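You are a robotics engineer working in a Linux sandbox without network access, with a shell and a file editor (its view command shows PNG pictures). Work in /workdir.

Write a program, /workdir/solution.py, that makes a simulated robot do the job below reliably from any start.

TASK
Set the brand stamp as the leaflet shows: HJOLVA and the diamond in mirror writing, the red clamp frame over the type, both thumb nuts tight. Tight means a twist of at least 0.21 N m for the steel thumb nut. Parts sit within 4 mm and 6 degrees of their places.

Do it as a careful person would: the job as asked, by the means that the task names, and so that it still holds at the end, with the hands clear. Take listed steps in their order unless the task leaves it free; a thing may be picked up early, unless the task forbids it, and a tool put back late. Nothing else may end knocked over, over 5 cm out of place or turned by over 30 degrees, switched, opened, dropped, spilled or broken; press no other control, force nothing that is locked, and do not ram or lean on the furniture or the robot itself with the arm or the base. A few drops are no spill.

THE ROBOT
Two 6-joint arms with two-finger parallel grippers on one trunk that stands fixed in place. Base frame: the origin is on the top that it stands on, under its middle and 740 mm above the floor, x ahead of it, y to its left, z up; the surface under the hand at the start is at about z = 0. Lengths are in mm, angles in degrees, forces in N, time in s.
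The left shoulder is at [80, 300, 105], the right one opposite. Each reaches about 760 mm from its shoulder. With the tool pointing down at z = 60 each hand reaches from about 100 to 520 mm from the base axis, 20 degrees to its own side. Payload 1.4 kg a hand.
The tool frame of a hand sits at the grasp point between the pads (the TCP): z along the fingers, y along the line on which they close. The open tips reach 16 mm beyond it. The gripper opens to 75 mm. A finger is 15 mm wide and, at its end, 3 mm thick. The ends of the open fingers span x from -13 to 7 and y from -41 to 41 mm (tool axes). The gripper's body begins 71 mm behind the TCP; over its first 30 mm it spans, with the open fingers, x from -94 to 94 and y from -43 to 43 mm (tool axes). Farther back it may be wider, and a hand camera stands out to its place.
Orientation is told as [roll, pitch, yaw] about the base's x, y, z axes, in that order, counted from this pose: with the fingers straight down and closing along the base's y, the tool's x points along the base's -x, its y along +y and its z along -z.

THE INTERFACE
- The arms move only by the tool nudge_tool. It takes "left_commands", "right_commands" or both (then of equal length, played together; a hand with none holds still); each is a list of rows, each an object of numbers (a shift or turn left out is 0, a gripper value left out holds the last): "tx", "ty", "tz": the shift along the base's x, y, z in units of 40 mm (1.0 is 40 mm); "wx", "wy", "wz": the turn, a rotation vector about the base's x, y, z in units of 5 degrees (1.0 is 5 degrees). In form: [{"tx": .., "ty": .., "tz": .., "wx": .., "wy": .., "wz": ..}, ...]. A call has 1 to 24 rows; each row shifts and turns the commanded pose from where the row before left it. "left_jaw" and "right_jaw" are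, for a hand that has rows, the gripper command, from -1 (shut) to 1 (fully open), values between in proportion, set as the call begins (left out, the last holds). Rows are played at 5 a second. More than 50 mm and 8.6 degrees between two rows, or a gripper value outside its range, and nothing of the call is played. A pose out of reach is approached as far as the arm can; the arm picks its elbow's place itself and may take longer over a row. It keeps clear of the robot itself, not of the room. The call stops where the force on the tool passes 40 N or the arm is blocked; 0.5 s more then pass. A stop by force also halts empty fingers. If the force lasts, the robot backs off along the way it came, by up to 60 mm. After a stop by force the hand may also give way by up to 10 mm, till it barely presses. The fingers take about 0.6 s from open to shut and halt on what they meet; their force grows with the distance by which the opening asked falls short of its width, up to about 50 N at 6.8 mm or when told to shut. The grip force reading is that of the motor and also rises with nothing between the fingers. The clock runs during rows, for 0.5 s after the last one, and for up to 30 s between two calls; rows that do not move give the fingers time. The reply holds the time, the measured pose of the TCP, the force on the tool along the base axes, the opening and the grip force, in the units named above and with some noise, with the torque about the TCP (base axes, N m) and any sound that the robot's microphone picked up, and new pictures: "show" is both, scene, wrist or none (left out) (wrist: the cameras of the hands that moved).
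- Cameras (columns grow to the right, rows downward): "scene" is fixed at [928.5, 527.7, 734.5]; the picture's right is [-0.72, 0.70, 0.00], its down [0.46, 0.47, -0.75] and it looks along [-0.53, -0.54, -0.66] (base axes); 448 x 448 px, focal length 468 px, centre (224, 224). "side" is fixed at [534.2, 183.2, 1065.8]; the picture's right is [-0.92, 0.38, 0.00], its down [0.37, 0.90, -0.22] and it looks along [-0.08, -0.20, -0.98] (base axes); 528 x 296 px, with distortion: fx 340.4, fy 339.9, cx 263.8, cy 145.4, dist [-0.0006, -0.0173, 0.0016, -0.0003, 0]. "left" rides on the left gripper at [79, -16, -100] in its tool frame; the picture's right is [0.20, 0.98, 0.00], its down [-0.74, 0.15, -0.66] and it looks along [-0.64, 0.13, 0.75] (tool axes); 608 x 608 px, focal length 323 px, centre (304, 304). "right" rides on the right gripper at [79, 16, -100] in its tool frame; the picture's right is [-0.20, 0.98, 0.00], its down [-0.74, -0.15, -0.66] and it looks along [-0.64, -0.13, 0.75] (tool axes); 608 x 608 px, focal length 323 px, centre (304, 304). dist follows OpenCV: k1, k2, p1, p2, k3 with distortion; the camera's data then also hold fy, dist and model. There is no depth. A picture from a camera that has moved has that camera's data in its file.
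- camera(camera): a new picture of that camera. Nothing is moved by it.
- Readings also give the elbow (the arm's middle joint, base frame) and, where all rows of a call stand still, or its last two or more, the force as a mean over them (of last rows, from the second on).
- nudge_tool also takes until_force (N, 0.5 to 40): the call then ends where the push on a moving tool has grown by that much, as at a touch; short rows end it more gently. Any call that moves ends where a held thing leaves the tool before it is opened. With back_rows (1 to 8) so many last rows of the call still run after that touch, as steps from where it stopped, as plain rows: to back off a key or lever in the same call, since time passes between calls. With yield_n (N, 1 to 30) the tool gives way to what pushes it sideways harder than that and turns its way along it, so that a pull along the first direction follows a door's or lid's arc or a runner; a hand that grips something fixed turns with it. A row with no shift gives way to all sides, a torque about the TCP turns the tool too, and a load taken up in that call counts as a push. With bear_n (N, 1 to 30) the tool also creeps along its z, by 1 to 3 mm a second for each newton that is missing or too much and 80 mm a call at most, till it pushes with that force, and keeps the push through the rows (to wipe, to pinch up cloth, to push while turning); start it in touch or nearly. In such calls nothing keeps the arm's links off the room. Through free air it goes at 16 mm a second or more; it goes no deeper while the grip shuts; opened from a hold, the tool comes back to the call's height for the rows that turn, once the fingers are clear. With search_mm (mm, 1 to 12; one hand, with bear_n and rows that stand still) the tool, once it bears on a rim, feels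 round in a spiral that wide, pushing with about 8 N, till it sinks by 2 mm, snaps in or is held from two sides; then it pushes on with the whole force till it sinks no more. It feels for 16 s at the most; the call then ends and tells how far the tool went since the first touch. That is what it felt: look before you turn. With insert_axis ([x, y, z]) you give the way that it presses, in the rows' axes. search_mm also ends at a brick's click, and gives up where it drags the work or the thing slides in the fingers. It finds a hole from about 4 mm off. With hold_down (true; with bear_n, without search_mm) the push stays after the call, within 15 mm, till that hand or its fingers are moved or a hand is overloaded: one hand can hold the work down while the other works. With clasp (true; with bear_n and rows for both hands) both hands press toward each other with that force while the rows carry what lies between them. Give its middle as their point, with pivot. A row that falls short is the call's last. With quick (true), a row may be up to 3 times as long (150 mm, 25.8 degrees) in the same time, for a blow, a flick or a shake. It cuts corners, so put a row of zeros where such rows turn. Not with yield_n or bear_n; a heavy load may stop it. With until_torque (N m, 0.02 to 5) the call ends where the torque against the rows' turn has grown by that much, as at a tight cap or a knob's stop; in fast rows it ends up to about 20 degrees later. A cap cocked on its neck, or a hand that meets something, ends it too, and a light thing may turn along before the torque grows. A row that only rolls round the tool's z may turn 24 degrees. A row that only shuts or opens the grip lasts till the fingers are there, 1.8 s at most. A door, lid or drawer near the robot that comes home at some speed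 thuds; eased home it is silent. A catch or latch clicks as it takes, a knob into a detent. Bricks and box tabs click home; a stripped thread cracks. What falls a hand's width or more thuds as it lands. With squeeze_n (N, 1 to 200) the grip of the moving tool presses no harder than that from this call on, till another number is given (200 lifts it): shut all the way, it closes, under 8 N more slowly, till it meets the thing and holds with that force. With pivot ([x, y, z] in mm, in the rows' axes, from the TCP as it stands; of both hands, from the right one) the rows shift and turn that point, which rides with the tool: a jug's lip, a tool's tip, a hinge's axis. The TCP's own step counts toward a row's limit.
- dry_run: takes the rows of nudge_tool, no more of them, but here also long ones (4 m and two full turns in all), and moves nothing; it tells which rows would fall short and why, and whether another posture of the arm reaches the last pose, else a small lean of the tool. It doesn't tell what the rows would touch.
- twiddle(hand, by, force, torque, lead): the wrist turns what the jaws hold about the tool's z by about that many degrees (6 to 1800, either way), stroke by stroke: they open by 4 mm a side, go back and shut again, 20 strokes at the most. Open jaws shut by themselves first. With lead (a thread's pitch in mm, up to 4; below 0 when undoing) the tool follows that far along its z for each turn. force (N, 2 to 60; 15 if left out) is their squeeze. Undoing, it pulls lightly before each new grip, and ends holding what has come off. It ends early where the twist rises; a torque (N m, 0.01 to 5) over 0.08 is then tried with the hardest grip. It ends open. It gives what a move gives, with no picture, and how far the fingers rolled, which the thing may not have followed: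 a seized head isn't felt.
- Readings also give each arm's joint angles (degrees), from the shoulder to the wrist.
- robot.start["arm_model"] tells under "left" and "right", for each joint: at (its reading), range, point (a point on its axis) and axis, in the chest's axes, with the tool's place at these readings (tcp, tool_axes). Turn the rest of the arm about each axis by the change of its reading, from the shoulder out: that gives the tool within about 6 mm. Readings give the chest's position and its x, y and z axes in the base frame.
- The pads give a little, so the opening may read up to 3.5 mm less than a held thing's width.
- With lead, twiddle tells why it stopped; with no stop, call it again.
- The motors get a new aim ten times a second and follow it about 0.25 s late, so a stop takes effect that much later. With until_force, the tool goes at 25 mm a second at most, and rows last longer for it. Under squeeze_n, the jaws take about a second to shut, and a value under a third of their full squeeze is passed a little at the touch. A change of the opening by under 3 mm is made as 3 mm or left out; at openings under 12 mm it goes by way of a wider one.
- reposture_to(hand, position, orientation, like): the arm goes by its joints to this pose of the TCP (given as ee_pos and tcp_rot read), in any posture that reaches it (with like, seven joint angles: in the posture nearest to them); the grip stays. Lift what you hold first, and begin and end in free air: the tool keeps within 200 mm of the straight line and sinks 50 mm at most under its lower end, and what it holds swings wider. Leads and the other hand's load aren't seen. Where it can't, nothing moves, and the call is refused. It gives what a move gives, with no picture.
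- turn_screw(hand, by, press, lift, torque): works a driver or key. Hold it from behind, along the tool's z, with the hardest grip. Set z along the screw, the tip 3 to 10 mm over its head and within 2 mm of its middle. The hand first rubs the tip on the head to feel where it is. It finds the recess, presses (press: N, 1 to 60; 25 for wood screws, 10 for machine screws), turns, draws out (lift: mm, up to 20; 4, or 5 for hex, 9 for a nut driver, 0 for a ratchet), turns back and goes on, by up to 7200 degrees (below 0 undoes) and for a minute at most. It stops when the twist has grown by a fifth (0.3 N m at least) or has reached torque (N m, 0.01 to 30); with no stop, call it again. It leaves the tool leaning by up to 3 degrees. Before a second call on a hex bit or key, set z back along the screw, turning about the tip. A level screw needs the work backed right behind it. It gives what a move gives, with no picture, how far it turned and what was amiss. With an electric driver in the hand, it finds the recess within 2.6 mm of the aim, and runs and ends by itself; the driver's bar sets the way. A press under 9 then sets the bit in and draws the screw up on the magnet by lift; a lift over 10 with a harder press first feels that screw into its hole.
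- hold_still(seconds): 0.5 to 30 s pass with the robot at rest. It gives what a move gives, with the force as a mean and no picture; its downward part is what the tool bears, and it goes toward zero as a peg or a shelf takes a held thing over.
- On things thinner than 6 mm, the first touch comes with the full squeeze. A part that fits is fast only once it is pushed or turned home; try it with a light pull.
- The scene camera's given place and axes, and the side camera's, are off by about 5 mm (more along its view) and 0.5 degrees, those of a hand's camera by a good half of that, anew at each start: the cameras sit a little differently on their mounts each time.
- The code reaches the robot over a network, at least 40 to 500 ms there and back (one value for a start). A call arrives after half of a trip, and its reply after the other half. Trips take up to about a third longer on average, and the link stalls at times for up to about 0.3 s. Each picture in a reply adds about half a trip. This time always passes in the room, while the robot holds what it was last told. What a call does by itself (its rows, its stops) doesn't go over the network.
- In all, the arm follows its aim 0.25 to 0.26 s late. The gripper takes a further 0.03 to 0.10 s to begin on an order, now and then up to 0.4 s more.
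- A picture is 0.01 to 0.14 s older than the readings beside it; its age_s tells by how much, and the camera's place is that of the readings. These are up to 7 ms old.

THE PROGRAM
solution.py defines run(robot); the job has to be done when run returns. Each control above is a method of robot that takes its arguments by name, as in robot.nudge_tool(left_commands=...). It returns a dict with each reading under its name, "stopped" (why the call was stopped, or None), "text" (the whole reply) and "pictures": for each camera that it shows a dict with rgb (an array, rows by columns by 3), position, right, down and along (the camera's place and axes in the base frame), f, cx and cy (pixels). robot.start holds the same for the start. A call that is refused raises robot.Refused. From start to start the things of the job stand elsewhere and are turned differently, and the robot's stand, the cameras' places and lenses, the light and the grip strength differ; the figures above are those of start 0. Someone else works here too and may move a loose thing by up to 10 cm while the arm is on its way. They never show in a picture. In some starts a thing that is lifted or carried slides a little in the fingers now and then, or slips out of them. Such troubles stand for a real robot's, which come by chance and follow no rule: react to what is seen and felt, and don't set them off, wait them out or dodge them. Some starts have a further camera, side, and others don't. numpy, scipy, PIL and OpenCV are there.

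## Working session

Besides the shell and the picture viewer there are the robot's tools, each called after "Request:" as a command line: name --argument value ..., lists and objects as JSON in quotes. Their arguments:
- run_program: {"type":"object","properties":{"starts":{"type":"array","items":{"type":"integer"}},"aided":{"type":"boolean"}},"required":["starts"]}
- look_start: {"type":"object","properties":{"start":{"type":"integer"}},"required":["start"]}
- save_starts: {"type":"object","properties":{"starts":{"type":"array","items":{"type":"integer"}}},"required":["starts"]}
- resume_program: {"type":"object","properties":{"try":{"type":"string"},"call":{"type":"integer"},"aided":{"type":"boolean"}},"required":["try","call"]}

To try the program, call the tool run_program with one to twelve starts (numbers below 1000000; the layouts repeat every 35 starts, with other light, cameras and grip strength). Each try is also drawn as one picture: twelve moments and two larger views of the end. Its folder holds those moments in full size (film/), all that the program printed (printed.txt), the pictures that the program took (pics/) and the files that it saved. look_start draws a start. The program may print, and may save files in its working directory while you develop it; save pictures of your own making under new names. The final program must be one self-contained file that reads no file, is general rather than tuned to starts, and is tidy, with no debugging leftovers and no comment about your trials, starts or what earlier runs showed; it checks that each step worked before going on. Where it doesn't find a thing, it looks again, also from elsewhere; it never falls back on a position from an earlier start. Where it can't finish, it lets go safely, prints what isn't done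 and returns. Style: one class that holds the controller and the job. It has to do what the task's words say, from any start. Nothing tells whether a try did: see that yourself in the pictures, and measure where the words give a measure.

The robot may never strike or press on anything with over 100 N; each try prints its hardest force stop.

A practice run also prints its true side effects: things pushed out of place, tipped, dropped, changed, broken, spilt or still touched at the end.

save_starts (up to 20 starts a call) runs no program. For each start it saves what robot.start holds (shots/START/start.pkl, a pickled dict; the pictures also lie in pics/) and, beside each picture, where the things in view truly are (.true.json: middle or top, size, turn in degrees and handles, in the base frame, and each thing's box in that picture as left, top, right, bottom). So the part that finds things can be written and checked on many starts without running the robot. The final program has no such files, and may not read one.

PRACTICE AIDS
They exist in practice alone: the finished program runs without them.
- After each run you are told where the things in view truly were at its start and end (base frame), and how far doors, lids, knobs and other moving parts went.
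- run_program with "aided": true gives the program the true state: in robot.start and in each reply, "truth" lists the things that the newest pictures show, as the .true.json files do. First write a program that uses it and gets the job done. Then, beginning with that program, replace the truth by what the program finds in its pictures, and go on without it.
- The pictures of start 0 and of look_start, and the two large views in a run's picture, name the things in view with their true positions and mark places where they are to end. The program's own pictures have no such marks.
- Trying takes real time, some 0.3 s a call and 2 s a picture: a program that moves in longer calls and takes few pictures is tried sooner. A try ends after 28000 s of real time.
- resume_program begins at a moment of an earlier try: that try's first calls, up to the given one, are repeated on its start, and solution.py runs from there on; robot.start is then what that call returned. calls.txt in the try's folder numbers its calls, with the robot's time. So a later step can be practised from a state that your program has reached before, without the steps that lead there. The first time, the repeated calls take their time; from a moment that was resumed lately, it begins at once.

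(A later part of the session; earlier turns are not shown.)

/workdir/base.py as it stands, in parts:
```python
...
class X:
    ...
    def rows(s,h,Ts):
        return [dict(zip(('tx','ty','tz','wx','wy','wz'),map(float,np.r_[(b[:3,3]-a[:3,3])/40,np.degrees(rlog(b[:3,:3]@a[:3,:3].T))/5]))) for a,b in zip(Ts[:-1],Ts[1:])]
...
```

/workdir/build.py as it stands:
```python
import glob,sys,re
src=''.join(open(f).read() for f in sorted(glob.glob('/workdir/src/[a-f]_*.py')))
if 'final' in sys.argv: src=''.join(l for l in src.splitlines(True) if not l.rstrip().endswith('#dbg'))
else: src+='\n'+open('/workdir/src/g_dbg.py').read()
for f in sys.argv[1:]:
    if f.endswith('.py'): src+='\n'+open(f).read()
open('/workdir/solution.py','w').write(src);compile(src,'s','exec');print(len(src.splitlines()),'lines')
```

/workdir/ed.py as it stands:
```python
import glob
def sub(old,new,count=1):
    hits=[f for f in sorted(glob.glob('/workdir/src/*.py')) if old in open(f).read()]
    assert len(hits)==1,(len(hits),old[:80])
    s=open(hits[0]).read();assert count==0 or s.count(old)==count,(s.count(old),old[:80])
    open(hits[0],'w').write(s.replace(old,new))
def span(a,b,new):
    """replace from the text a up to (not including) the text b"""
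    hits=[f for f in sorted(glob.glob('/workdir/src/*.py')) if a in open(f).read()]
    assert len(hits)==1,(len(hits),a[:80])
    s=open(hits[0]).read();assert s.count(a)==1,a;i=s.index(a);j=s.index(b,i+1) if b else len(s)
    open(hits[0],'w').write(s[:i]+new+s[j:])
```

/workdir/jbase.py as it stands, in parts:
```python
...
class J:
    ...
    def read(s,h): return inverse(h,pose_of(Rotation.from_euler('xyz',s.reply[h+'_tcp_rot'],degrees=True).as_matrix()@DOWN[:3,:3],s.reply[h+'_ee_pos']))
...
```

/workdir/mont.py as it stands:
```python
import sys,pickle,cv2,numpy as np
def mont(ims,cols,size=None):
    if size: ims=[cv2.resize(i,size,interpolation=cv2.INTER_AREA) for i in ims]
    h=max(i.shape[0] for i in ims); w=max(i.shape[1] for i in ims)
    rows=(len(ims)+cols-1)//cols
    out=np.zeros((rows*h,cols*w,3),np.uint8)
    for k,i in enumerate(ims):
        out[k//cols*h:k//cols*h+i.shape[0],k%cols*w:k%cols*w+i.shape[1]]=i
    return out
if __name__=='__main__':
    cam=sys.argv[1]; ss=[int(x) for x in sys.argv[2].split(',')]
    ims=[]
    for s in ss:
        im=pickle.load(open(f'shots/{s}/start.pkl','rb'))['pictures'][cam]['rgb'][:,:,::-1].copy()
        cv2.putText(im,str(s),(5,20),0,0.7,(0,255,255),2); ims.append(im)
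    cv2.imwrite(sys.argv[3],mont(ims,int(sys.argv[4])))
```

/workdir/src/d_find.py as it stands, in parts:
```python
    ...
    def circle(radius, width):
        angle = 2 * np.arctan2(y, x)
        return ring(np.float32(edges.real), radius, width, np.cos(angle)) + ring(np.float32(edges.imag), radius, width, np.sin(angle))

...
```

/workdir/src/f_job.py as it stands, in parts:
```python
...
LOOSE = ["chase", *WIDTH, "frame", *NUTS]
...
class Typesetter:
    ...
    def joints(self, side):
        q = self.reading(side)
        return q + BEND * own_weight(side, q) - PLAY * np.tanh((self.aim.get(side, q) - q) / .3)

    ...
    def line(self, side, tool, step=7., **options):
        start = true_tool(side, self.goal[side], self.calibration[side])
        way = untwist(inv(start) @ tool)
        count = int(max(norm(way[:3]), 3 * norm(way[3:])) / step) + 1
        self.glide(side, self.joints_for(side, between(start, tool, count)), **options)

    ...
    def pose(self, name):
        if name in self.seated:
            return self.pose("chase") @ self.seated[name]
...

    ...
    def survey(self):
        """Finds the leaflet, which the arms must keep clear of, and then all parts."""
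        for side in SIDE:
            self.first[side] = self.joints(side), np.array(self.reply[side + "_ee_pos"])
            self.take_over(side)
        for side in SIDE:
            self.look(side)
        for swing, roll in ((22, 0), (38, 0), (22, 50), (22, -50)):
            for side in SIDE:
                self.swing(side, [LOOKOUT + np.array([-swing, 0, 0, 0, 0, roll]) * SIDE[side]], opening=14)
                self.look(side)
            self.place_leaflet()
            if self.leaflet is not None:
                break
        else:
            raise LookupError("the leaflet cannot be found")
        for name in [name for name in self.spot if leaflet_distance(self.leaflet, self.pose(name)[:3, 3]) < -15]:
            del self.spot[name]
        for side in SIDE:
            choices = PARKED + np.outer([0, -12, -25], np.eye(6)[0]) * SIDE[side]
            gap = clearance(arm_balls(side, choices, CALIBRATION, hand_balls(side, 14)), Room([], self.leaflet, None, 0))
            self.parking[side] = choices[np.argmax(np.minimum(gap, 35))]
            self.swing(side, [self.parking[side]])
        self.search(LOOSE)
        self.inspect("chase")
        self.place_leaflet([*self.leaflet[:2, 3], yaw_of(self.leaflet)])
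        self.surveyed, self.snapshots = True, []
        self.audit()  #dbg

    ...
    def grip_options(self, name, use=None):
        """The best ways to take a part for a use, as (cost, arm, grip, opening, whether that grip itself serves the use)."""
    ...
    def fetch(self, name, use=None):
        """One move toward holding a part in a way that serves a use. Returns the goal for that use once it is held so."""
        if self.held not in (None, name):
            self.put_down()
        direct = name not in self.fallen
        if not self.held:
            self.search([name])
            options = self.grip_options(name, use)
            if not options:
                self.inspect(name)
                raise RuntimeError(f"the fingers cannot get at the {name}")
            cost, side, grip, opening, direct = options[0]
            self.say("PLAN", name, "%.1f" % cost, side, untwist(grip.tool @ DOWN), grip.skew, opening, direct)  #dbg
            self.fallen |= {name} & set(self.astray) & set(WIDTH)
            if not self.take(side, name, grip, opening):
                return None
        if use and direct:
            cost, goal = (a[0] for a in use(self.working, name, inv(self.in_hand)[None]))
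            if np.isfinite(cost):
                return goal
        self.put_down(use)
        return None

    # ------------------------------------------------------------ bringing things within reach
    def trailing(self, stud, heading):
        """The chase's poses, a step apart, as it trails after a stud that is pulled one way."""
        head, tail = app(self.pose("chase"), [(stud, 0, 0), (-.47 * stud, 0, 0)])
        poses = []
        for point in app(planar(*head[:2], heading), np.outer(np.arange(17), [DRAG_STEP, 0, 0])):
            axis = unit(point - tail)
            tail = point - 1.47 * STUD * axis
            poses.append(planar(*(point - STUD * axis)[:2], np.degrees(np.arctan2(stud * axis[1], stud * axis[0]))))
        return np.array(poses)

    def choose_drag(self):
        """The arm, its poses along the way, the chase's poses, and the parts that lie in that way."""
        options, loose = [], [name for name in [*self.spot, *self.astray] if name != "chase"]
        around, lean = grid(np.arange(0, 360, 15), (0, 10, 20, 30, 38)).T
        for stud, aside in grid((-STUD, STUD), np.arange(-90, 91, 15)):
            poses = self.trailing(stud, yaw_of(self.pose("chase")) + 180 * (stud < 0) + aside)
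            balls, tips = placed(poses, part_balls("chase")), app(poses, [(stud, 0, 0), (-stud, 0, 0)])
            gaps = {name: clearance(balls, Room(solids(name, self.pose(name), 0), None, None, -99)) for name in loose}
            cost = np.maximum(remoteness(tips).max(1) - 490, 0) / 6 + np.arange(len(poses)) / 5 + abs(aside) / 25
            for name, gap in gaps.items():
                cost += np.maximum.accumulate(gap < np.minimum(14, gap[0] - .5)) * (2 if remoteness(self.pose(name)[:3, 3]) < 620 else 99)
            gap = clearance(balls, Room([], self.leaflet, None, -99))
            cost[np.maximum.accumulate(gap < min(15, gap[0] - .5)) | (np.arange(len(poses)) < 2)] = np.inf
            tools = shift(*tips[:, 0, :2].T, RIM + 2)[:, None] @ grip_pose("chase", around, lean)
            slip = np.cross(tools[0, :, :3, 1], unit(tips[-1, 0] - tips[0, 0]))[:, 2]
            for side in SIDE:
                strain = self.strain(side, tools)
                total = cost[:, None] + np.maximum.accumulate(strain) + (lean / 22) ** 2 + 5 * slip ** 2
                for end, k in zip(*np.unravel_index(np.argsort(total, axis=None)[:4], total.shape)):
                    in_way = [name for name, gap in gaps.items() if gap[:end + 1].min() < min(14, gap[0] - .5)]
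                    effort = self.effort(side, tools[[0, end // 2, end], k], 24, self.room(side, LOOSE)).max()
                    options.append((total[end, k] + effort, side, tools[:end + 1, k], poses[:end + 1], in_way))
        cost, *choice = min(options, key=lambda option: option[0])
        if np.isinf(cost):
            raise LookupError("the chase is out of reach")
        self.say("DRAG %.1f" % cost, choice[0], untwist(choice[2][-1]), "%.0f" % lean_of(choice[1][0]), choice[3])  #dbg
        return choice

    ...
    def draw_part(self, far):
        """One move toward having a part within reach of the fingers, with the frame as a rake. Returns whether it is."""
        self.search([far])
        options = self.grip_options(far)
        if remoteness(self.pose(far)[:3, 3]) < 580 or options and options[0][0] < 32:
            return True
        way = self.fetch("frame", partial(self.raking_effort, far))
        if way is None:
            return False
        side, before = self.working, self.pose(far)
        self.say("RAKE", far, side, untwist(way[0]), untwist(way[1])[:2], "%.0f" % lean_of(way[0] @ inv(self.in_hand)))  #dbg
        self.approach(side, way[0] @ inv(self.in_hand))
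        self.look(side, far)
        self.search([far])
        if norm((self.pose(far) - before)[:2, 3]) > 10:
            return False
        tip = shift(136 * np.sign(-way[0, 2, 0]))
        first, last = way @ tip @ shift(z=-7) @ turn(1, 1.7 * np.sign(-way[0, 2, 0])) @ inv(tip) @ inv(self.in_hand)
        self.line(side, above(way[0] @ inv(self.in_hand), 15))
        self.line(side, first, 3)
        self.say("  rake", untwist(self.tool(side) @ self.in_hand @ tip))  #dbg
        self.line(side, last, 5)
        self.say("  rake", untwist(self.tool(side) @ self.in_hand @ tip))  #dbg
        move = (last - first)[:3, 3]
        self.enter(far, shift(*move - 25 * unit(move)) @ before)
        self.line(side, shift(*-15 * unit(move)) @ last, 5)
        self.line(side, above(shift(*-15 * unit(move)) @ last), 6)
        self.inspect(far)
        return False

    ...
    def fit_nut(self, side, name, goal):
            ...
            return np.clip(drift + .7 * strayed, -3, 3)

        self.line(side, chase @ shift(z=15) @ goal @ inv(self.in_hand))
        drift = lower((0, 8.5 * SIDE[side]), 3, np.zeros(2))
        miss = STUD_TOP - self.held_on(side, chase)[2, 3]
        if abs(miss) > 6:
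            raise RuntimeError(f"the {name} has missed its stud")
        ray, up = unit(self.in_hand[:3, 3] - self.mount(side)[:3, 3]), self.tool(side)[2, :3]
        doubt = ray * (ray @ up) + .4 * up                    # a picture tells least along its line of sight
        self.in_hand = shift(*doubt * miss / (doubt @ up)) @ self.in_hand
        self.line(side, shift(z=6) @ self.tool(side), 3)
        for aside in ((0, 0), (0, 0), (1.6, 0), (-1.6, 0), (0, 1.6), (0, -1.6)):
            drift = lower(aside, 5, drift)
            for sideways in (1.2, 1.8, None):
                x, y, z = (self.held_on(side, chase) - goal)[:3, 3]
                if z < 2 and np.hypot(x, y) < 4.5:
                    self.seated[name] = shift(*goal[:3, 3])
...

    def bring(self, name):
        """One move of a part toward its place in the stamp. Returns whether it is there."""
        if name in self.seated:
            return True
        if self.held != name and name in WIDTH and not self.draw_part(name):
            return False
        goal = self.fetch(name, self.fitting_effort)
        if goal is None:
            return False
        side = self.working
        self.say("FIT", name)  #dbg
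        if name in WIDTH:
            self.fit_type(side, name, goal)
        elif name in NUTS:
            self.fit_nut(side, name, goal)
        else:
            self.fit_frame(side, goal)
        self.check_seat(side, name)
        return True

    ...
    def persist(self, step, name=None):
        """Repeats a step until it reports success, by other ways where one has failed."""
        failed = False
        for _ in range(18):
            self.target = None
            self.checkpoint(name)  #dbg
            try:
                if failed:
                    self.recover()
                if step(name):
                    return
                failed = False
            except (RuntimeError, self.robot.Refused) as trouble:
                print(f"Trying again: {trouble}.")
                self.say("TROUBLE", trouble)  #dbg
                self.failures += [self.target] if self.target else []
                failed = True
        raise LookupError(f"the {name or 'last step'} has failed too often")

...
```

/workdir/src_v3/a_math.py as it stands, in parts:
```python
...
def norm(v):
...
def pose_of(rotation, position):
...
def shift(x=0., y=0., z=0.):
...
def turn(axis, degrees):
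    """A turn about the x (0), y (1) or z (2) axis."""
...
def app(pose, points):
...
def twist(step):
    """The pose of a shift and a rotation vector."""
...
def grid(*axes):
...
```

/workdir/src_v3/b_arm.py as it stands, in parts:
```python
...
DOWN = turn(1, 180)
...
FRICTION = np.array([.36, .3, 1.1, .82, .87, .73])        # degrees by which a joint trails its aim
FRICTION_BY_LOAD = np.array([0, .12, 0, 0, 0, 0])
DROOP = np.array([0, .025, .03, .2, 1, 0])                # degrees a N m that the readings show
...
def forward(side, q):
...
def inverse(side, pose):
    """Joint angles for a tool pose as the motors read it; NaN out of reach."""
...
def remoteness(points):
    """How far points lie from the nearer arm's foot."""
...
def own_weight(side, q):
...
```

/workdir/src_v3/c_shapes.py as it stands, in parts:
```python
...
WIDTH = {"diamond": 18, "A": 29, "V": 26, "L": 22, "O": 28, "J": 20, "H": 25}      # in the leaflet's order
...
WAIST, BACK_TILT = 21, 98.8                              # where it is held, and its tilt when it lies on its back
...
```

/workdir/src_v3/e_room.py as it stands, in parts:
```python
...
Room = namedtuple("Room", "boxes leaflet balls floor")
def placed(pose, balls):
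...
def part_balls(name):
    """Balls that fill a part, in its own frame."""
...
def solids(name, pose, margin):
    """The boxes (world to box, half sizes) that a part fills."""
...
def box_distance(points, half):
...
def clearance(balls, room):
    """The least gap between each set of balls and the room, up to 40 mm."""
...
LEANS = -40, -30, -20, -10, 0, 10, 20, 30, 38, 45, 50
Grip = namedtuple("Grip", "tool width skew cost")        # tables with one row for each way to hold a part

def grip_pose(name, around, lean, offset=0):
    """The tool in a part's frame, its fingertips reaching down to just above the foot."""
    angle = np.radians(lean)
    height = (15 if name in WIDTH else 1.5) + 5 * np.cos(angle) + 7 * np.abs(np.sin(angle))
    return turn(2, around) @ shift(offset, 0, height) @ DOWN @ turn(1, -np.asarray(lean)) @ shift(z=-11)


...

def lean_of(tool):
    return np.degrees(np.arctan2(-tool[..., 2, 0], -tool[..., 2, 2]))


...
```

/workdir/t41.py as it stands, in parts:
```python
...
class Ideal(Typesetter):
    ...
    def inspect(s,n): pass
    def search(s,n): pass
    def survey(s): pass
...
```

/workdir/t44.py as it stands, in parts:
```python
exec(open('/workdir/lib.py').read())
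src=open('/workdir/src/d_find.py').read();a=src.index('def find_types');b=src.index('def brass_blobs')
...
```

```bash
cd /workdir && export OMP_NUM_THREADS=1 OPENBLAS_NUM_THREADS=1; cat > p6.py <<'E'
from ed import *
sub("doubt = ray * (ray @ up) + .4 * up  ","doubt = ray * (ray @ up) + .25 * up ")
sub('''        if self.held != name and name in WIDTH and not self.draw_part(name):
            return False
''','''        if self.held != name and not (self.put_right(name) and (name not in WIDTH or self.draw_part(name))):
            return False
''')
sub('''    def bring(self, name):''','''    def put_right(self, name):
        """One move toward having all other parts on the map and standing on the table. Returns whether they are."""
        self.search(LOOSE)
        for other in self.astray:
            if other != name and self.grip_options(other):
                self.fetch(other)
                return False
        return True

    def bring(self, name):''')
sub('''        way = self.fetch("frame", partial(self.raking_effort, far))
        if way is None:
''','''        try:
            way = self.fetch("frame", partial(self.raking_effort, far))
        except LookupError:
            return True
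        if way is None:
''')
sub('''        self.search([far])
        options = self.grip_options(far)
        if remoteness(self.pose(far)[:3, 3]) < 580 or options and options[0][0] < 32:
            return True
''','''        self.search(LOOSE)
        if remoteness(self.pose(far)[:3, 3]) < 580 or any(option[0] < 32 for option in self.grip_options(far)):
            return True
''')
sub('''        """One move toward having a part within reach of the fingers, with the frame as a rake. Returns whether it is."""''',
'''        """One move toward having a part within reach, with the frame as a rake. Returns True when no more can be done."""''')
sub('''            if not options:
                self.inspect(name)
                raise RuntimeError(f"the fingers cannot get at the {name}")
''','''            if not options:
                return self.make_room(name)
''')
sub('''    # ------------------------------------------------------------ bringing things within reach
''','''    # ------------------------------------------------------------ bringing things within reach
    def gap(self, name, pose, other):
        """How far a part at these poses lies from another part."""
        balls = placed(pose, part_balls(name))
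        return np.min([box_distance(app(back, balls[..., :3]), half) - balls[..., 3]
                       for back, half in solids(other, self.pose(other), 0)], (0, -1))

    def make_room(self, name):
        """Takes away the nearest neighbour of a part that the fingers cannot get at."""
        self.inspect(name)
        if self.grip_options(name):
            return
        gaps = {other: self.gap(name, self.pose(name), other) for other in [*self.spot, *self.astray] if other not in (name, "chase")}
        for other in sorted(gaps, key=gaps.get):
            if gaps[other] < 90 and self.grip_options(other):
                self.fetch(other)
                return
        raise RuntimeError(f"the fingers cannot get at the {name}")

''')
sub('''            gaps = {name: clearance(balls, Room(solids(name, self.pose(name), 0), None, None, -99)) for name in loose}''',
'''            gaps = {name: self.gap("chase", poses, name) for name in loose}''')
span('''def grip_pose(''','''def lean_of(''','''def grip_pose(name, around, lean, offset=0, lift=0):
    """The tool in a part's frame, its fingertips reaching down to just above the foot."""
    angle = np.radians(lean)
    height = (15 if name in WIDTH else 1.5) + lift + 5 * np.cos(angle) + 7 * np.abs(np.sin(angle))
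    return turn(2, around) @ shift(offset, 0, height) @ DOWN @ turn(1, -np.asarray(lean)) @ shift(z=-11)


def grips_of(name, pose):
    """All ways to hold a part that lies so. Skewed and raised grips on a type serve where nothing else reaches."""
    if name in WIDTH:
        around, lean, offset, skew, lift = np.vstack([grid((0, 90, 180, 270), LEANS, (-3, 0, 3), (0, -13, 13, -25, 25), [0]),
                                                      grid((0, 90, 180, 270), LEANS, [0], [0], [7])]).T
        width = np.where(around % 180 == 0, 26, WIDTH[name])
    elif name == "frame":
        around, lean, offset, skew, lift = grid((0, 180), LEANS[:-1], (0, -25, 25, -50, 50, -85, 85, -112, 112), [0], [0]).T
        width = np.full(len(lean), 54)
    else:
        around, lean, offset, skew, lift = grid(np.arange(0, 360, 20), LEANS[:-1], [0], [0], [0]).T
        width = np.full(len(lean), 28)
    cost = (lean / 22) ** 2 + np.abs(offset) / 10 + np.abs(skew) / 2 + 2 * lift
    if name not in WIDTH or pose[2, 2] > .95:
        return Grip(grip_pose(name, around, lean, offset, lift), width, skew, cost)
    up = (pose @ turn(2, around))[:, 2, :3]
    level = turn(2, around) @ shift(z=WAIST) @ turn(1, np.degrees(np.arctan2(up[:, 0], up[:, 2]))) @ shift(z=-WAIST)
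    cost = np.where(skew == 0, cost + (up[:, 1] / .2) ** 4, np.inf)
    return Grip(level @ grip_pose(name, 0, lean, offset, lift), width, skew, cost)


''')
sub("for _ in range(18):","for _ in range(25):")
E
python3 p6.py && python3 build.py && sed -i 's/    def search(s,n): pass/    def search(s,n): pass\n    def confirm_chase(s,side,p): return s.pose("chase")/' t41.py && python3 t41.py "[0,3,23,32,18]" 2>&1 | cut -c1-330
```

```text
2204 lines
The stamp is set.
0 
   DRAG 11.4 right [ 388.  -106.4    0.     0.     0.   -10. ] 20 ['diamond', 'H'] d:r(1.4)> 
   DRAG 9.4 right [ 388.  -106.4    0.     0.     0.   -10. ] 20 ['H'] H:r(1.0)> 
   DRAG 7.4 right [ 388.  -106.4    0.     0.     0.   -10. ] 20 [] d:r(3.3) A:l(9.6) V:l(11.0)> V:r(4.4) L:r(9.7)> L:r(3.9) O:l(14.2)> O:r(4.3) J:r(10.0)> J:r(5.2) H:r(7.8) f:r(5.2) n1:r(4.4) [r30 128] n2:r(6.9) [r10 176] 11s
The stamp is set.
3 
   DRAG 13.6 right [371.1 124.7   0.    0.    0.  -24.5] 38 ['frame', 'nut 1'] f:l(1.4)> 
   DRAG 11.6 right [371.1 124.7   0.    0.    0.  -24.5] 38 ['nut 1'] n1:l(1.9)> 
   DRAG 9.6 right [371.1 124.7   0.    0.    0.  -24.5] 38 [] d:l(4.3) A:r(8.5)> A:l(4.0) V:r(10.3)> V:l(4.2) L:l(5.4) O:r(9.8)> O:l(3.8) J:l(8.9)> J:l(3.8) H:r(9.5)> H:l(3.7) f:l(4.7) n1:l(2.9) [l10 176] n2:l(3.8) [l30 136] 11s
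The stamp is set.
23 d:r(4.7) A:l(11.2)> A:r(4.8) f:l(27.2) 
   RAKE V left [659.3 143.8   9.5   5.   -1.6 143.9] [582.9  38.7] 41> V:r(21.2)> V:r(4.3) L:r(8.8)> L:r(4.3) O:r(4.3) J:r(4.0) H:r(4.3) f:l(59.3)> f:l(34.3) 
   RAKE nut 1 left [683.3 -28.2   9.5   4.4  -2.2 125.9] [634.8 -63.5] 41> f:r(4.6) n1:r(10.8) [r38 88] n2:r(2.9) [r10 176] 21s
The stamp is set.
32 d:r(7.7) A:r(8.8)> A:r(4.4) V:l(10.1)> V:r(4.3) L:l(9.9)> L:r(4.1) f:l(32.9) 
   RAKE O left [718.6 108.3   9.5   4.6  -2.1 131.9] [588.6  -8.7] 41> O:r(18.2) J:r(4.6) H:r(12.2)> H:r(3.7) f:l(49.1) 
   RAKE nut 1 left [747.3 232.8   9.5   5.   -1.6 143.9] [618.   54.8] 41 
   RAKE nut 1 left [655.   83.6   9.5   4.6  -2.1 131.9] [588.1  23.4] 41> f:r(4.9) n1:r(9.4) [r38 120] n2:r(5.8) [r10 176] 20s
The stamp is set.
18 d:r(4.4) A:r(9.3)> A:r(4.8) V:r(22.4)> V:r(4.0) L:l(7.3) O:r(7.1) J:r(9.7)> J:r(4.0) H:r(32.6)> H:r(4.5) f:r(5.6) n1:l(9.3) [r30 104] n2:r(3.4) [r10 176] 7s
```

```bash
cd /workdir && cat > t45.py <<'E'
exec(open('/workdir/lib.py').read())
import collections
L=[]
for f in sorted(glob.glob('runs/02*/joints.txt')):
    for l in open(f):
        r=eval(l.replace('nan','np.nan'));L.append((f,*r[:6],*map(np.array,r[6:])))
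# settle episodes
eps=[];cur=[]
for i,r in enumerate(L):
    if r[1]=='settle':
        if not cur: cur=[L[i-1]]
        cur.append(r)
    elif cur: eps.append(cur);cur=[]
def err(r):
    a,b=forward(r[4],r[9]),forward(r[4],r[10]);return (b-a)[:3,3]
by=collections.defaultdict(list)
for e in eps: by[e[1][2]].append(e)
for k,v in by.items():
    E=np.array([[norm(err(e[min(i,len(e)-1)])*[1,1,.5]) for i in range(8)] for e in v])
    print(k,len(v),'mean',E.mean(0).round(1),'p90',np.percentile(E,90,axis=0).round(1))
if len(sys.argv)>1:
  for e in sorted(by[sys.argv[1]],key=lambda e:-norm(err(e[-1])))[:7]:
    print(e[0][0],e[0][3],e[0][4],'goal',e[0][9].round(0))
    for r in e: print('   err',(r[10]-r[9]).round(2),'aim-read',(r[7]-r[8]).round(2),err(r).round(1))
E
python3 t45.py tighten; python3 t45.py take | tail -28
```

```text
take 79 mean [3.5 2.7 1.9 1.9 1.9 1.9 1.9 1.9] p90 [6.1 5.2 4.2 4.2 4.2 4.2 4.2 4.2]
fit_type 28 mean [3.6 2.6 1.7 1.3 1.2 1.  1.1 1.1] p90 [5.7 4.9 2.9 1.9 1.7 1.5 1.6 1.6]
put_down 16 mean [4.5 3.1 1.9 1.9 1.9 1.9 1.9 1.9] p90 [7.7 5.7 3.  3.  3.  3.  3.  3. ]
fit_frame 2 mean [5.3 2.9 2.  2.1 3.3 3.  0.9 1. ] p90 [5.7 3.2 2.8 2.1 4.4 4.2 1.1 1.2]
lower 17 mean [3.  2.3 1.4 1.1 1.1 1.4 1.5 1.2] p90 [4.3 3.5 2.5 1.9 1.9 2.1 3.5 2.3]
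tighten 67 mean [3.2 2.1 1.3 1.3 1.3 1.3 1.3 1.3] p90 [5.7 4.4 2.5 2.2 2.2 2.2 2.2 2.2]
draw_chase 18 mean [2.7 2.2 1.5 1.2 1.2 1.2 1.2 1.2] p90 [3.6 3.5 2.4 1.6 1.6 1.6 1.6 1.6]
runs/020_start32/joints.txt 1784.7 right goal [ 22.  49.  53.  62.  28. -61.]
   err [-0.16  0.02  0.51 -1.16 -0.12  0.52] aim-read [-0.26  1.28 -1.76  1.9   1.14 -1.25] [ 2.9 -0.6 -2.1]
   err [-0.11  0.24 -0.4   0.01 -0.09 -0.46] aim-read [ 0.35  1.07 -1.21  1.54  1.11 -0.64] [ 2.2 -0.7 -0.1]
   err [-0.15  0.36  0.24  0.52  0.01 -0.54] aim-read [ 0.49 -2.05  0.56  1.02  1.    1.12] [-2.2 -2.5 -4.7]
runs/020_start32/joints.txt 1815.8 right goal [ 22.  49.  54.  62.  28. -61.]
   err [-0.35 -0.14  0.6  -1.45  0.75  0.37] aim-read [-0.12  1.45 -1.85  2.2   0.28 -1.09] [ 3.6  0.5 -0.2]
   err [-0.26  0.25 -0.24 -0.31  0.53 -0.57] aim-read [ 0.49  1.06 -1.43  2.07 -1.11 -0.43] [ 2.7 -0.  -0.2]
   err [-0.26 -0.01  0.83  0.16  0.29 -0.55] aim-read [ 0.66 -1.68 -0.01  1.8  -1.23  1.13] [-2.6 -2.9 -4.1]
runs/020_start32/joints.txt 1111.9 right goal [ 43.   6. 113.  58.  12. -84.]
   err [-0.06 -0.82  0.98  0.1   0.16 -0.22] aim-read [ 0.44  1.63 -0.   -0.95  0.7   0.95] [-3.7 -3.2 -0.4]
   err [-0.22 -0.38  0.97 -0.19  0.17 -0.3 ] aim-read [ 0.59  1.77 -1.8  -0.66  0.68  1.02] [-2.4 -3.1 -2.4]
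   err [-0.14 -0.13  0.93 -0.15  0.2  -0.09] aim-read [ 0.66  1.78 -2.45  0.78  0.66  0.82] [-3.1 -3.  -3.5]
runs/020_start0/joints.txt 1138.0 right goal [ 13.  40.  68.  53.  25. -52.]
   err [ 0.05 -0.38  0.16 -0.27 -0.05  0.31] aim-read [-0.43  1.62 -1.41  1.    1.05 -1.04] [0.4 0.5 2.5]
   err [ 0.1   0.05 -0.2   0.49  0.03 -0.28] aim-read [-0.47  1.46 -1.05  0.42  0.97 -0.67] [-1.2  0.6  0.2]
   err [ 0.02  0.14  0.58  0.18  0.14 -0.59] aim-read [-0.51  1.37  0.23 -0.95  0.85 -0.37] [-3.1 -0.4 -4.3]
runs/020_start0/joints.txt 1111.7 right goal [ 13.  40.  67.  53.  25. -52.]
   err [ 0.09 -0.07 -0.38 -0.08  0.04  0.45] aim-read [-0.47  1.31 -0.87  0.81  0.96 -1.18] [1.4 1.5 2.7]
   err [ 0.09 -0.12  0.55  0.18  0.25 -0.34] aim-read [-0.58  1.36  0.25  0.54  0.75 -0.7 ] [-3.2  0.7 -1.9]
   err [-0.1   0.07 -0.85  0.2   0.08 -0.08] aim-read [-0.51  1.17 -0.25 -0.96 -0.68  0.66] [3.  0.  3.8]
runs/020_start32/joints.txt 1707.8 right goal [ 22.  49.  53.  63.  28. -61.]
   err [ 0.12  0.42 -0.64 -0.71 -0.15  0.45] aim-read [-0.49  0.89 -0.61  1.46  1.17 -1.18] [4.  2.5 0.1]
   err [-0.09  0.34 -0.48  0.2   0.09 -0.51] aim-read [-0.41 -2.03  1.28  1.04  0.93 -0.54] [ 1.4 -0.2 -0.6]
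   err [-0.07  0.23  0.41  0.12  0.14 -0.36] aim-read [ 0.32 -2.16  0.73 -0.88  0.87  0.94] [-1.8 -1.1 -4.1]
runs/020_start32/joints.txt 1621.0 right goal [ 22.  49.  52.  63.  28. -61.]
   err [-0.29  0.12  1.96 -1.28  0.12  0.06] aim-read [ 0.66  1.18 -0.97  0.3  -0.85  0.67] [ -1.4  -3.  -10.1]
   err [-0.04  0.02  0.61 -1.06 -0.02  0.2 ] aim-read [ 0.61  1.28 -1.46  1.4  -0.71  0.54] [ 1.8  0.4 -2.6]
   err [ 0.08  0.09  0.42 -0.94 -0.13  0.12] aim-read [ 0.5   1.21 -1.69  2.02 -0.6   0.62] [ 1.7  1.1 -2.4]
runs/020_start32/joints.txt 579.4 right goal [19. 57. 45. 32. -2.  4.]
   err [-0.47 -1.19  1.79 -0.5   0.12 -0.11] aim-read [ 0.31  2.61 -3.06 -0.52 -0.11  0.53] [-1.5 -5.8  1.6]
   err [-0.38 -0.02 -0.54 -0.81  0.15 -0.08] aim-read [ 0.51  2.28 -1.98  1.29 -0.13  0.5 ] [ 5.5 -2.1  6.1]
   err [-0.24  0.34  2.03 -0.24  0.15 -0.1 ] aim-read [ 0.63  1.92 -1.21  1.27 -0.13  0.51] [ -5.3  -4.2 -17. ]
runs/020_start0/joints.txt 637.2 left goal [-17.  55.  49.  35. -12.  15.]
   err [ 0.59  2.02 -3.73  0.23 -0.25  1.82] aim-read [-0.96 -0.49  2.43 -1.22  1.06 -2.55] [12.7  3.5  3.3]
   err [ 0.22  1.63 -3.06 -0.35 -0.    0.62] aim-read [-1.   -3.2   4.37 -0.79  0.99 -2.63] [11.2 -0.4  4.2]
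   err [ 0.1   1.2   0.99 -0.94  0.03 -0.01] aim-read [-1.03 -3.91  2.45  1.42  0.96 -2.43] [ -1.2   1.6 -16.9]
runs/020_start0/joints.txt 642.9 left goal [-17.  60.  46.  33. -12.  15.]
   err [ 0.52  1.75 -3.16 -0.41 -0.16  0.56] aim-read [-0.88 -0.21  1.85 -0.58  0.98 -1.29] [12.1  2.2  3.3]
   err [ 0.21  1.32 -2.49 -0.65  0.04  0.5 ] aim-read [-0.94 -2.95  3.39  1.15  0.78 -1.62] [10.2 -0.3  4. ]
   err [ 0.01  1.16 -0.22 -0.75  0.13  0.45] aim-read [-0.88 -3.71  2.87  1.69  0.69 -1.92] [ 2.1  0.2 -9.2]
runs/020_start32/joints.txt 1392.5 right goal [16. 52. 57. 24.  4. -2.]
   err [-0.32 -0.28  0.49 -0.21  0.32 -0.15] aim-read [ 0.69  1.67 -1.76 -0.8  -1.17  0.88] [-0.1 -2.8  0.2]
   err [ 0.08  0.08 -0.46 -0.32 -0.16 -0.13] aim-read [ 0.52  1.51 -1.15  0.8  -0.92  0.86] [2.6 1.  3.1]
   err [ 0.11  0.36  0.7  -0.1  -0.21 -0.1 ] aim-read [ 0.49  1.23  0.1   0.79 -0.87  0.83] [-2.8 -0.2 -8.4]
runs/020_start32/joints.txt 962.9 right goal [ 49.  43.  62.  59. -13.  48.]
   err [-0.05 -1.35  2.16 -0.66 -0.19 -0.18] aim-read [-0.34  2.61 -1.17 -0.25 -0.   -0.55] [-2.7 -4.8  0.6]
   err [-0.08 -0.27  2.18 -0.75 -0.19 -0.2 ] aim-read [-0.32  2.47 -3.03  1.33 -0.   -0.54] [-3.1 -5.7 -8.2]
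   err [-0.09  0.15  0.99 -0.59 -0.2  -0.19] aim-read [ 0.34  2.25 -3.37  1.7   0.   -0.54] [-0.3 -2.6 -5.8]
runs/020_start32/joints.txt 585.1 right goal [19. 63. 40. 31. -2.  4.]
   err [-0.3  -1.56  2.42 -1.19  0.07 -0.04] aim-read [ 0.3   3.02 -3.69  0.12  0.35  0.08] [-1.  -3.8  3.4]
   err [-0.14 -0.42  0.48 -1.21 -0.02  0.02] aim-read [ 0.34  2.97 -3.44  1.45  0.44  0.03] [ 3.4 -0.6  4.4]
   err [-0.11 -0.11 -0.12 -0.93  0.02 -0.03] aim-read [ 0.42  2.95 -3.18  2.01  0.4   0.07] [3.9 0.1 4.4]
runs/020_start32/joints.txt 799.0 right goal [16. 23. 91. 62. -8. 78.]
   err [-1.11 -1.01  1.61 -0.67  0.07 -0.88] aim-read [ 0.41  2.03 -0.61 -0.2  -0.95  1.6 ] [-2.6 -8.2 -0.8]
   err [-0.79 -0.23  1.56 -0.64 -0.03 -0.02] aim-read [ 0.85  1.97 -2.4   1.27 -0.84  1.37] [-3.1 -6.4 -5.4]
   err [-0.65  0.13  0.47 -0.42 -0.14  0.13] aim-read [ 1.26  1.77 -2.4   1.5  -0.73  1.21] [ 0.9 -4.6 -2.9]
```

```bash
cd /workdir && cat > t46.py <<'E'
exec(open('/workdir/lib.py').read())
import collections
import matplotlib;matplotlib.use('Agg');import matplotlib.pyplot as plt
D=collections.defaultdict(list)
for f in sorted(glob.glob('runs/02*/joints.txt')):
    last={}
    for l in open(f):
        r=eval(l.replace('nan','np.nan'));side=r[3];aim,rd,goal,q=map(np.array,r[6:])
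        if side in last: D[f[5:-11],side].append((r[0],r[1],r[4],r[5] is not None,aim-rd,rd-last[side][1],own_weight(side,rd),aim-last[side][0],forward(side,q)[2,3]))
        last[side]=aim,rd
keys=[k for k in D if len(D[k])>90][:6]
fig,ax=plt.subplots(len(keys),4,figsize=(17,2.3*len(keys)))
for a,k in zip(ax,keys):
    for b,j in zip(a,(0,1,2,3)):
        for who,c in (('line','b'),('swing','g'),('settle','r')):
            R=[r for r in D[k] if (r[1]==who or r[0]==who) and r[8]>60-40*(who=='settle') and abs(r[5][j])>(.3 if who=='settle' else 1.5)]
            for s,m in ((1,'^'),(-1,'v')):
                b.plot([r[6][j] if j else r[6][1] for r in R if s*r[5][j]>0],[r[4][j] for r in R if s*r[5][j]>0],c+m,ms=3)
        b.set_title('%s %s j%d'%(*k,j),fontsize=8);b.grid()
plt.tight_layout();plt.savefig('v/a.png',dpi=75)
E
rm -f v/a.png; python3 t46.py
```

```text
Traceback (most recent call last):
  File "/workdir/t46.py", line 3, in <module>
    import matplotlib;matplotlib.use('Agg');import matplotlib.pyplot as plt
    ^^^^^^^^^^^^^^^^^
ModuleNotFoundError: No module named 'matplotlib'
```

View /workdir/v/a.png

```text
The path /workdir/v/a.png does not exist. Please provide a valid path.
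```

```bash
cd /workdir && cat > pl.py <<'E'
import numpy as np,cv2
def scatter(sets,title,xr,yr,w=320,h=165):
    im=np.full((h,w,3),255,np.uint8);P=lambda x,y:(int((x-xr[0])/(xr[1]-xr[0])*w),int((yr[1]-y)/(yr[1]-yr[0])*h))
    for y in range(int(np.ceil(yr[0])),int(yr[1])+1): cv2.line(im,P(xr[0],y),P(xr[1],y),(215,)*3 if y else (90,)*3)
    for x in range(int(np.ceil(xr[0])),int(xr[1])+1): cv2.line(im,P(x,yr[0]),P(x,yr[1]),(215,)*3 if x else (90,)*3)
    for xs,ys,c,fill in sets:
        for x,y in zip(xs,ys): cv2.circle(im,P(x,y),2,c,-1 if fill else 1)
    cv2.putText(im,title,(3,11),0,.38,(0,0,0),1);cv2.rectangle(im,(0,0),(w-1,h-1),(0,0,0));return im
E
python3 - <<'E'
s=open('/workdir/t46.py').read().replace("import matplotlib;matplotlib.use('Agg');import matplotlib.pyplot as plt","from pl import scatter")
s=s[:s.index('fig,ax')]+'''rows=[]
for k in keys:
    row=[]
    for j in (0,1,2,3):
        sets=[]
        for who,c in (('line',(255,0,0)),('swing',(0,160,0)),('settle',(0,0,255))):
            R=[r for r in D[k] if (r[1]==who or r[0]==who) and r[8]>60-40*(who=='settle') and abs(r[5][j])>(.3 if who=='settle' else 1.5)]
            for s in (1,-1): sets.append(([r[6][j] if j else r[6][1] for r in R if s*r[5][j]>0],[r[4][j] for r in R if s*r[5][j]>0],c,s>0))
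        row.append(scatter(sets,'%s %s j%d'%(*k,j),[(-1,12),(-1,12),(0,7),(-1,2)][j],[(-2,2),(-4,4),(-5,5),(-3,3)][j]))
    rows.append(np.hstack(row))
cv2.imwrite('v/a.png',np.vstack(rows))
'''
open('/workdir/t46.py','w').write(s)
E
rm -f v/a.png; python3 t46.py
```

```text
(no output)
```

View /workdir/v/a.png

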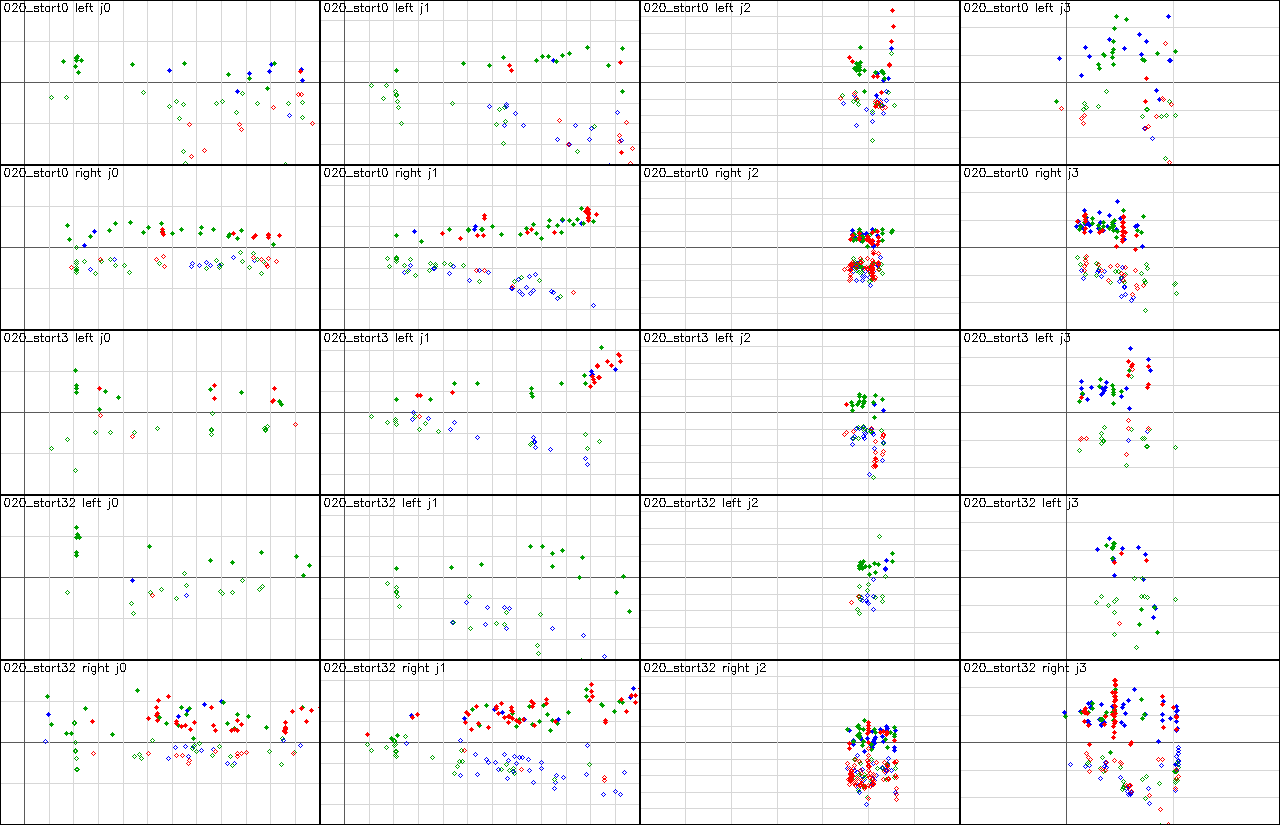

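```bash
cd /workdir && cat > t47.py <<'E'
exec(open('/workdir/lib.py').read())
import collections
from scipy.optimize import least_squares
D=collections.defaultdict(list)
for f in sorted(glob.glob('runs/02*/joints.txt')):
    last={}
    for l in open(f):
        r=eval(l.replace('nan','np.nan'));side=r[3];aim,rd,goal,q=map(np.array,r[6:])
        if side in last and (r[1] in('line','swing') and forward(side,q)[2,3]>60 ): D[f[5:-11],side].append((aim,rd,rd-last[side][1],r[2]))
        last[side]=aim,rd
for k,v in D.items():
    if len(v)<25: continue
    side=k[1];aim,rd,d,t=(np.array(c) for c in zip(*v));w=own_weight(side,rd);ok=np.abs(d)>2;s=np.sign(d);T=forward(side,aim)
    def res(p,mode):
        a=aim
        if mode&1: a=inverse(side,pose_of(twist(p[:6])[:3,:3]@T[:,:3,:3],T[:,:3,3]+p[:3]))
        e=a-rd+DROOP*w-s*(FRICTION+FRICTION_BY_LOAD*np.abs(w))*(1+p[6:12]*(mode&2>0))-p[12:18]*(mode&4>0)
        return np.nan_to_num(e)*ok
    print(k,len(v))
    for mode in (0,2,6,3):
        f=least_squares(lambda p:np.r_[res(p,mode).ravel(),.01*p],np.zeros(18),loss='soft_l1',f_scale=.3)
        e=res(f.x,mode);print('  ',mode,(np.abs(e).sum(0)/ok.sum(0)).round(2),f.x[:6] if mode&1 else f.x[12:] if mode&4 else '',1+f.x[6:12] if mode==3 else '')
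E
python3 t47.py
```

```text
('020_start0', 'left') 52
   0 [0.29 0.68 0.75 0.68 0.45 0.71]  
   2 [0.27 0.64 0.73 0.61 0.45 0.69]  
   6 [0.27 0.61 0.71 0.6  0.44 0.64] [-0.11 -0.23 -0.12  0.1   0.07 -0.32] 
   3 [0.26 0.61 0.7  0.64 0.43 0.62] [ 0.51  0.21 -1.01  0.09  0.   -0.2 ] [1.19 1.2  0.89 1.25 1.08 1.13]
('020_start0', 'right') 101
   0 [0.11 0.27 0.3  0.26 0.23 0.17]  
   2 [0.11 0.25 0.28 0.25 0.19 0.17]  
   6 [0.11 0.24 0.26 0.25 0.19 0.16] [-0.02 -0.17 -0.14 -0.04  0.02 -0.06] 
   3 [0.11 0.23 0.27 0.24 0.2  0.16] [-0.58 -0.22 -1.02 -0.16  0.17 -0.03] [1.05 1.15 0.89 1.11 0.84 1.03]
('020_start3', 'left') 52
   0 [0.21 0.35 0.44 0.35 0.16 0.26]  
   2 [0.17 0.34 0.43 0.34 0.14 0.25]  
   6 [0.17 0.29 0.4  0.34 0.14 0.24] [-0.01  0.23 -0.2   0.05 -0.05 -0.05] 
   3 [0.2  0.28 0.37 0.31 0.15 0.24] [-0.6   0.51  0.72 -0.04 -0.12 -0.04] [1.46 1.14 0.87 1.11 0.93 1.06]
('020_start32', 'left') 43
   0 [0.26 0.89 0.44 0.91 0.43 0.32]  
   2 [0.26 0.81 0.42 0.91 0.43 0.27]  
   6 [0.24 0.68 0.4  0.91 0.38 0.27] [ 0.13 -0.57 -0.1  -0.02 -0.22 -0.02] 
   3 [0.2  0.58 0.5  0.73 0.43 0.24] [ 0.28  0.39 -4.03  0.5   0.51 -0.07] [0.94 1.32 0.97 0.82 0.9  1.26]
('020_start32', 'right') 127
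   0 [0.27 0.41 0.74 0.45 0.18 0.31]  
   2 [0.27 0.41 0.74 0.38 0.18 0.28]  
   6 [0.21 0.36 0.44 0.38 0.16 0.22] [ 0.21  0.26 -0.7   0.05 -0.08  0.19] 
   3 [0.22 0.36 0.41 0.36 0.17 0.2 ] [-1.26 -2.49 -1.2  -0.14  0.18  0.01] [1.28 1.13 0.99 1.31 1.05 1.27]
```

```bash
cd /workdir && cat > t48.py <<'E'
exec(open('/workdir/t46.py').read().split('keys=')[0])
rows=[]
for k in [('020_start0','right'),('020_start32','right'),('020_start3','left')]:
    row=[]
    for j in (0,1,2,3):
        sets=[]
        R=[(p,r) for p,r in zip(D[k],D[k][1:]) if r[0]=='settle' and r[8]>35]
        for mv,c in ((1,(0,0,255)),(0,(255,0,0))):
            S=[(p,r) for p,r in R if (abs(r[5][j])>.15)==mv]
            sets.append(([r[7][j] for p,r in S],[r[4][j] for p,r in S],c,mv))
        row.append(scatter(sets,'%s %s j%d'%(*k,j),[(-2,2),(-4,4),(-4,4),(-3,3)][j],[(-2,2),(-4,4),(-4,4),(-3,3)][j],h=240))
    rows.append(np.hstack(row))
cv2.imwrite('v/a.png',np.vstack(rows))
E
rm -f v/a.png; python3 t48.py
```

```text
(no output)
```

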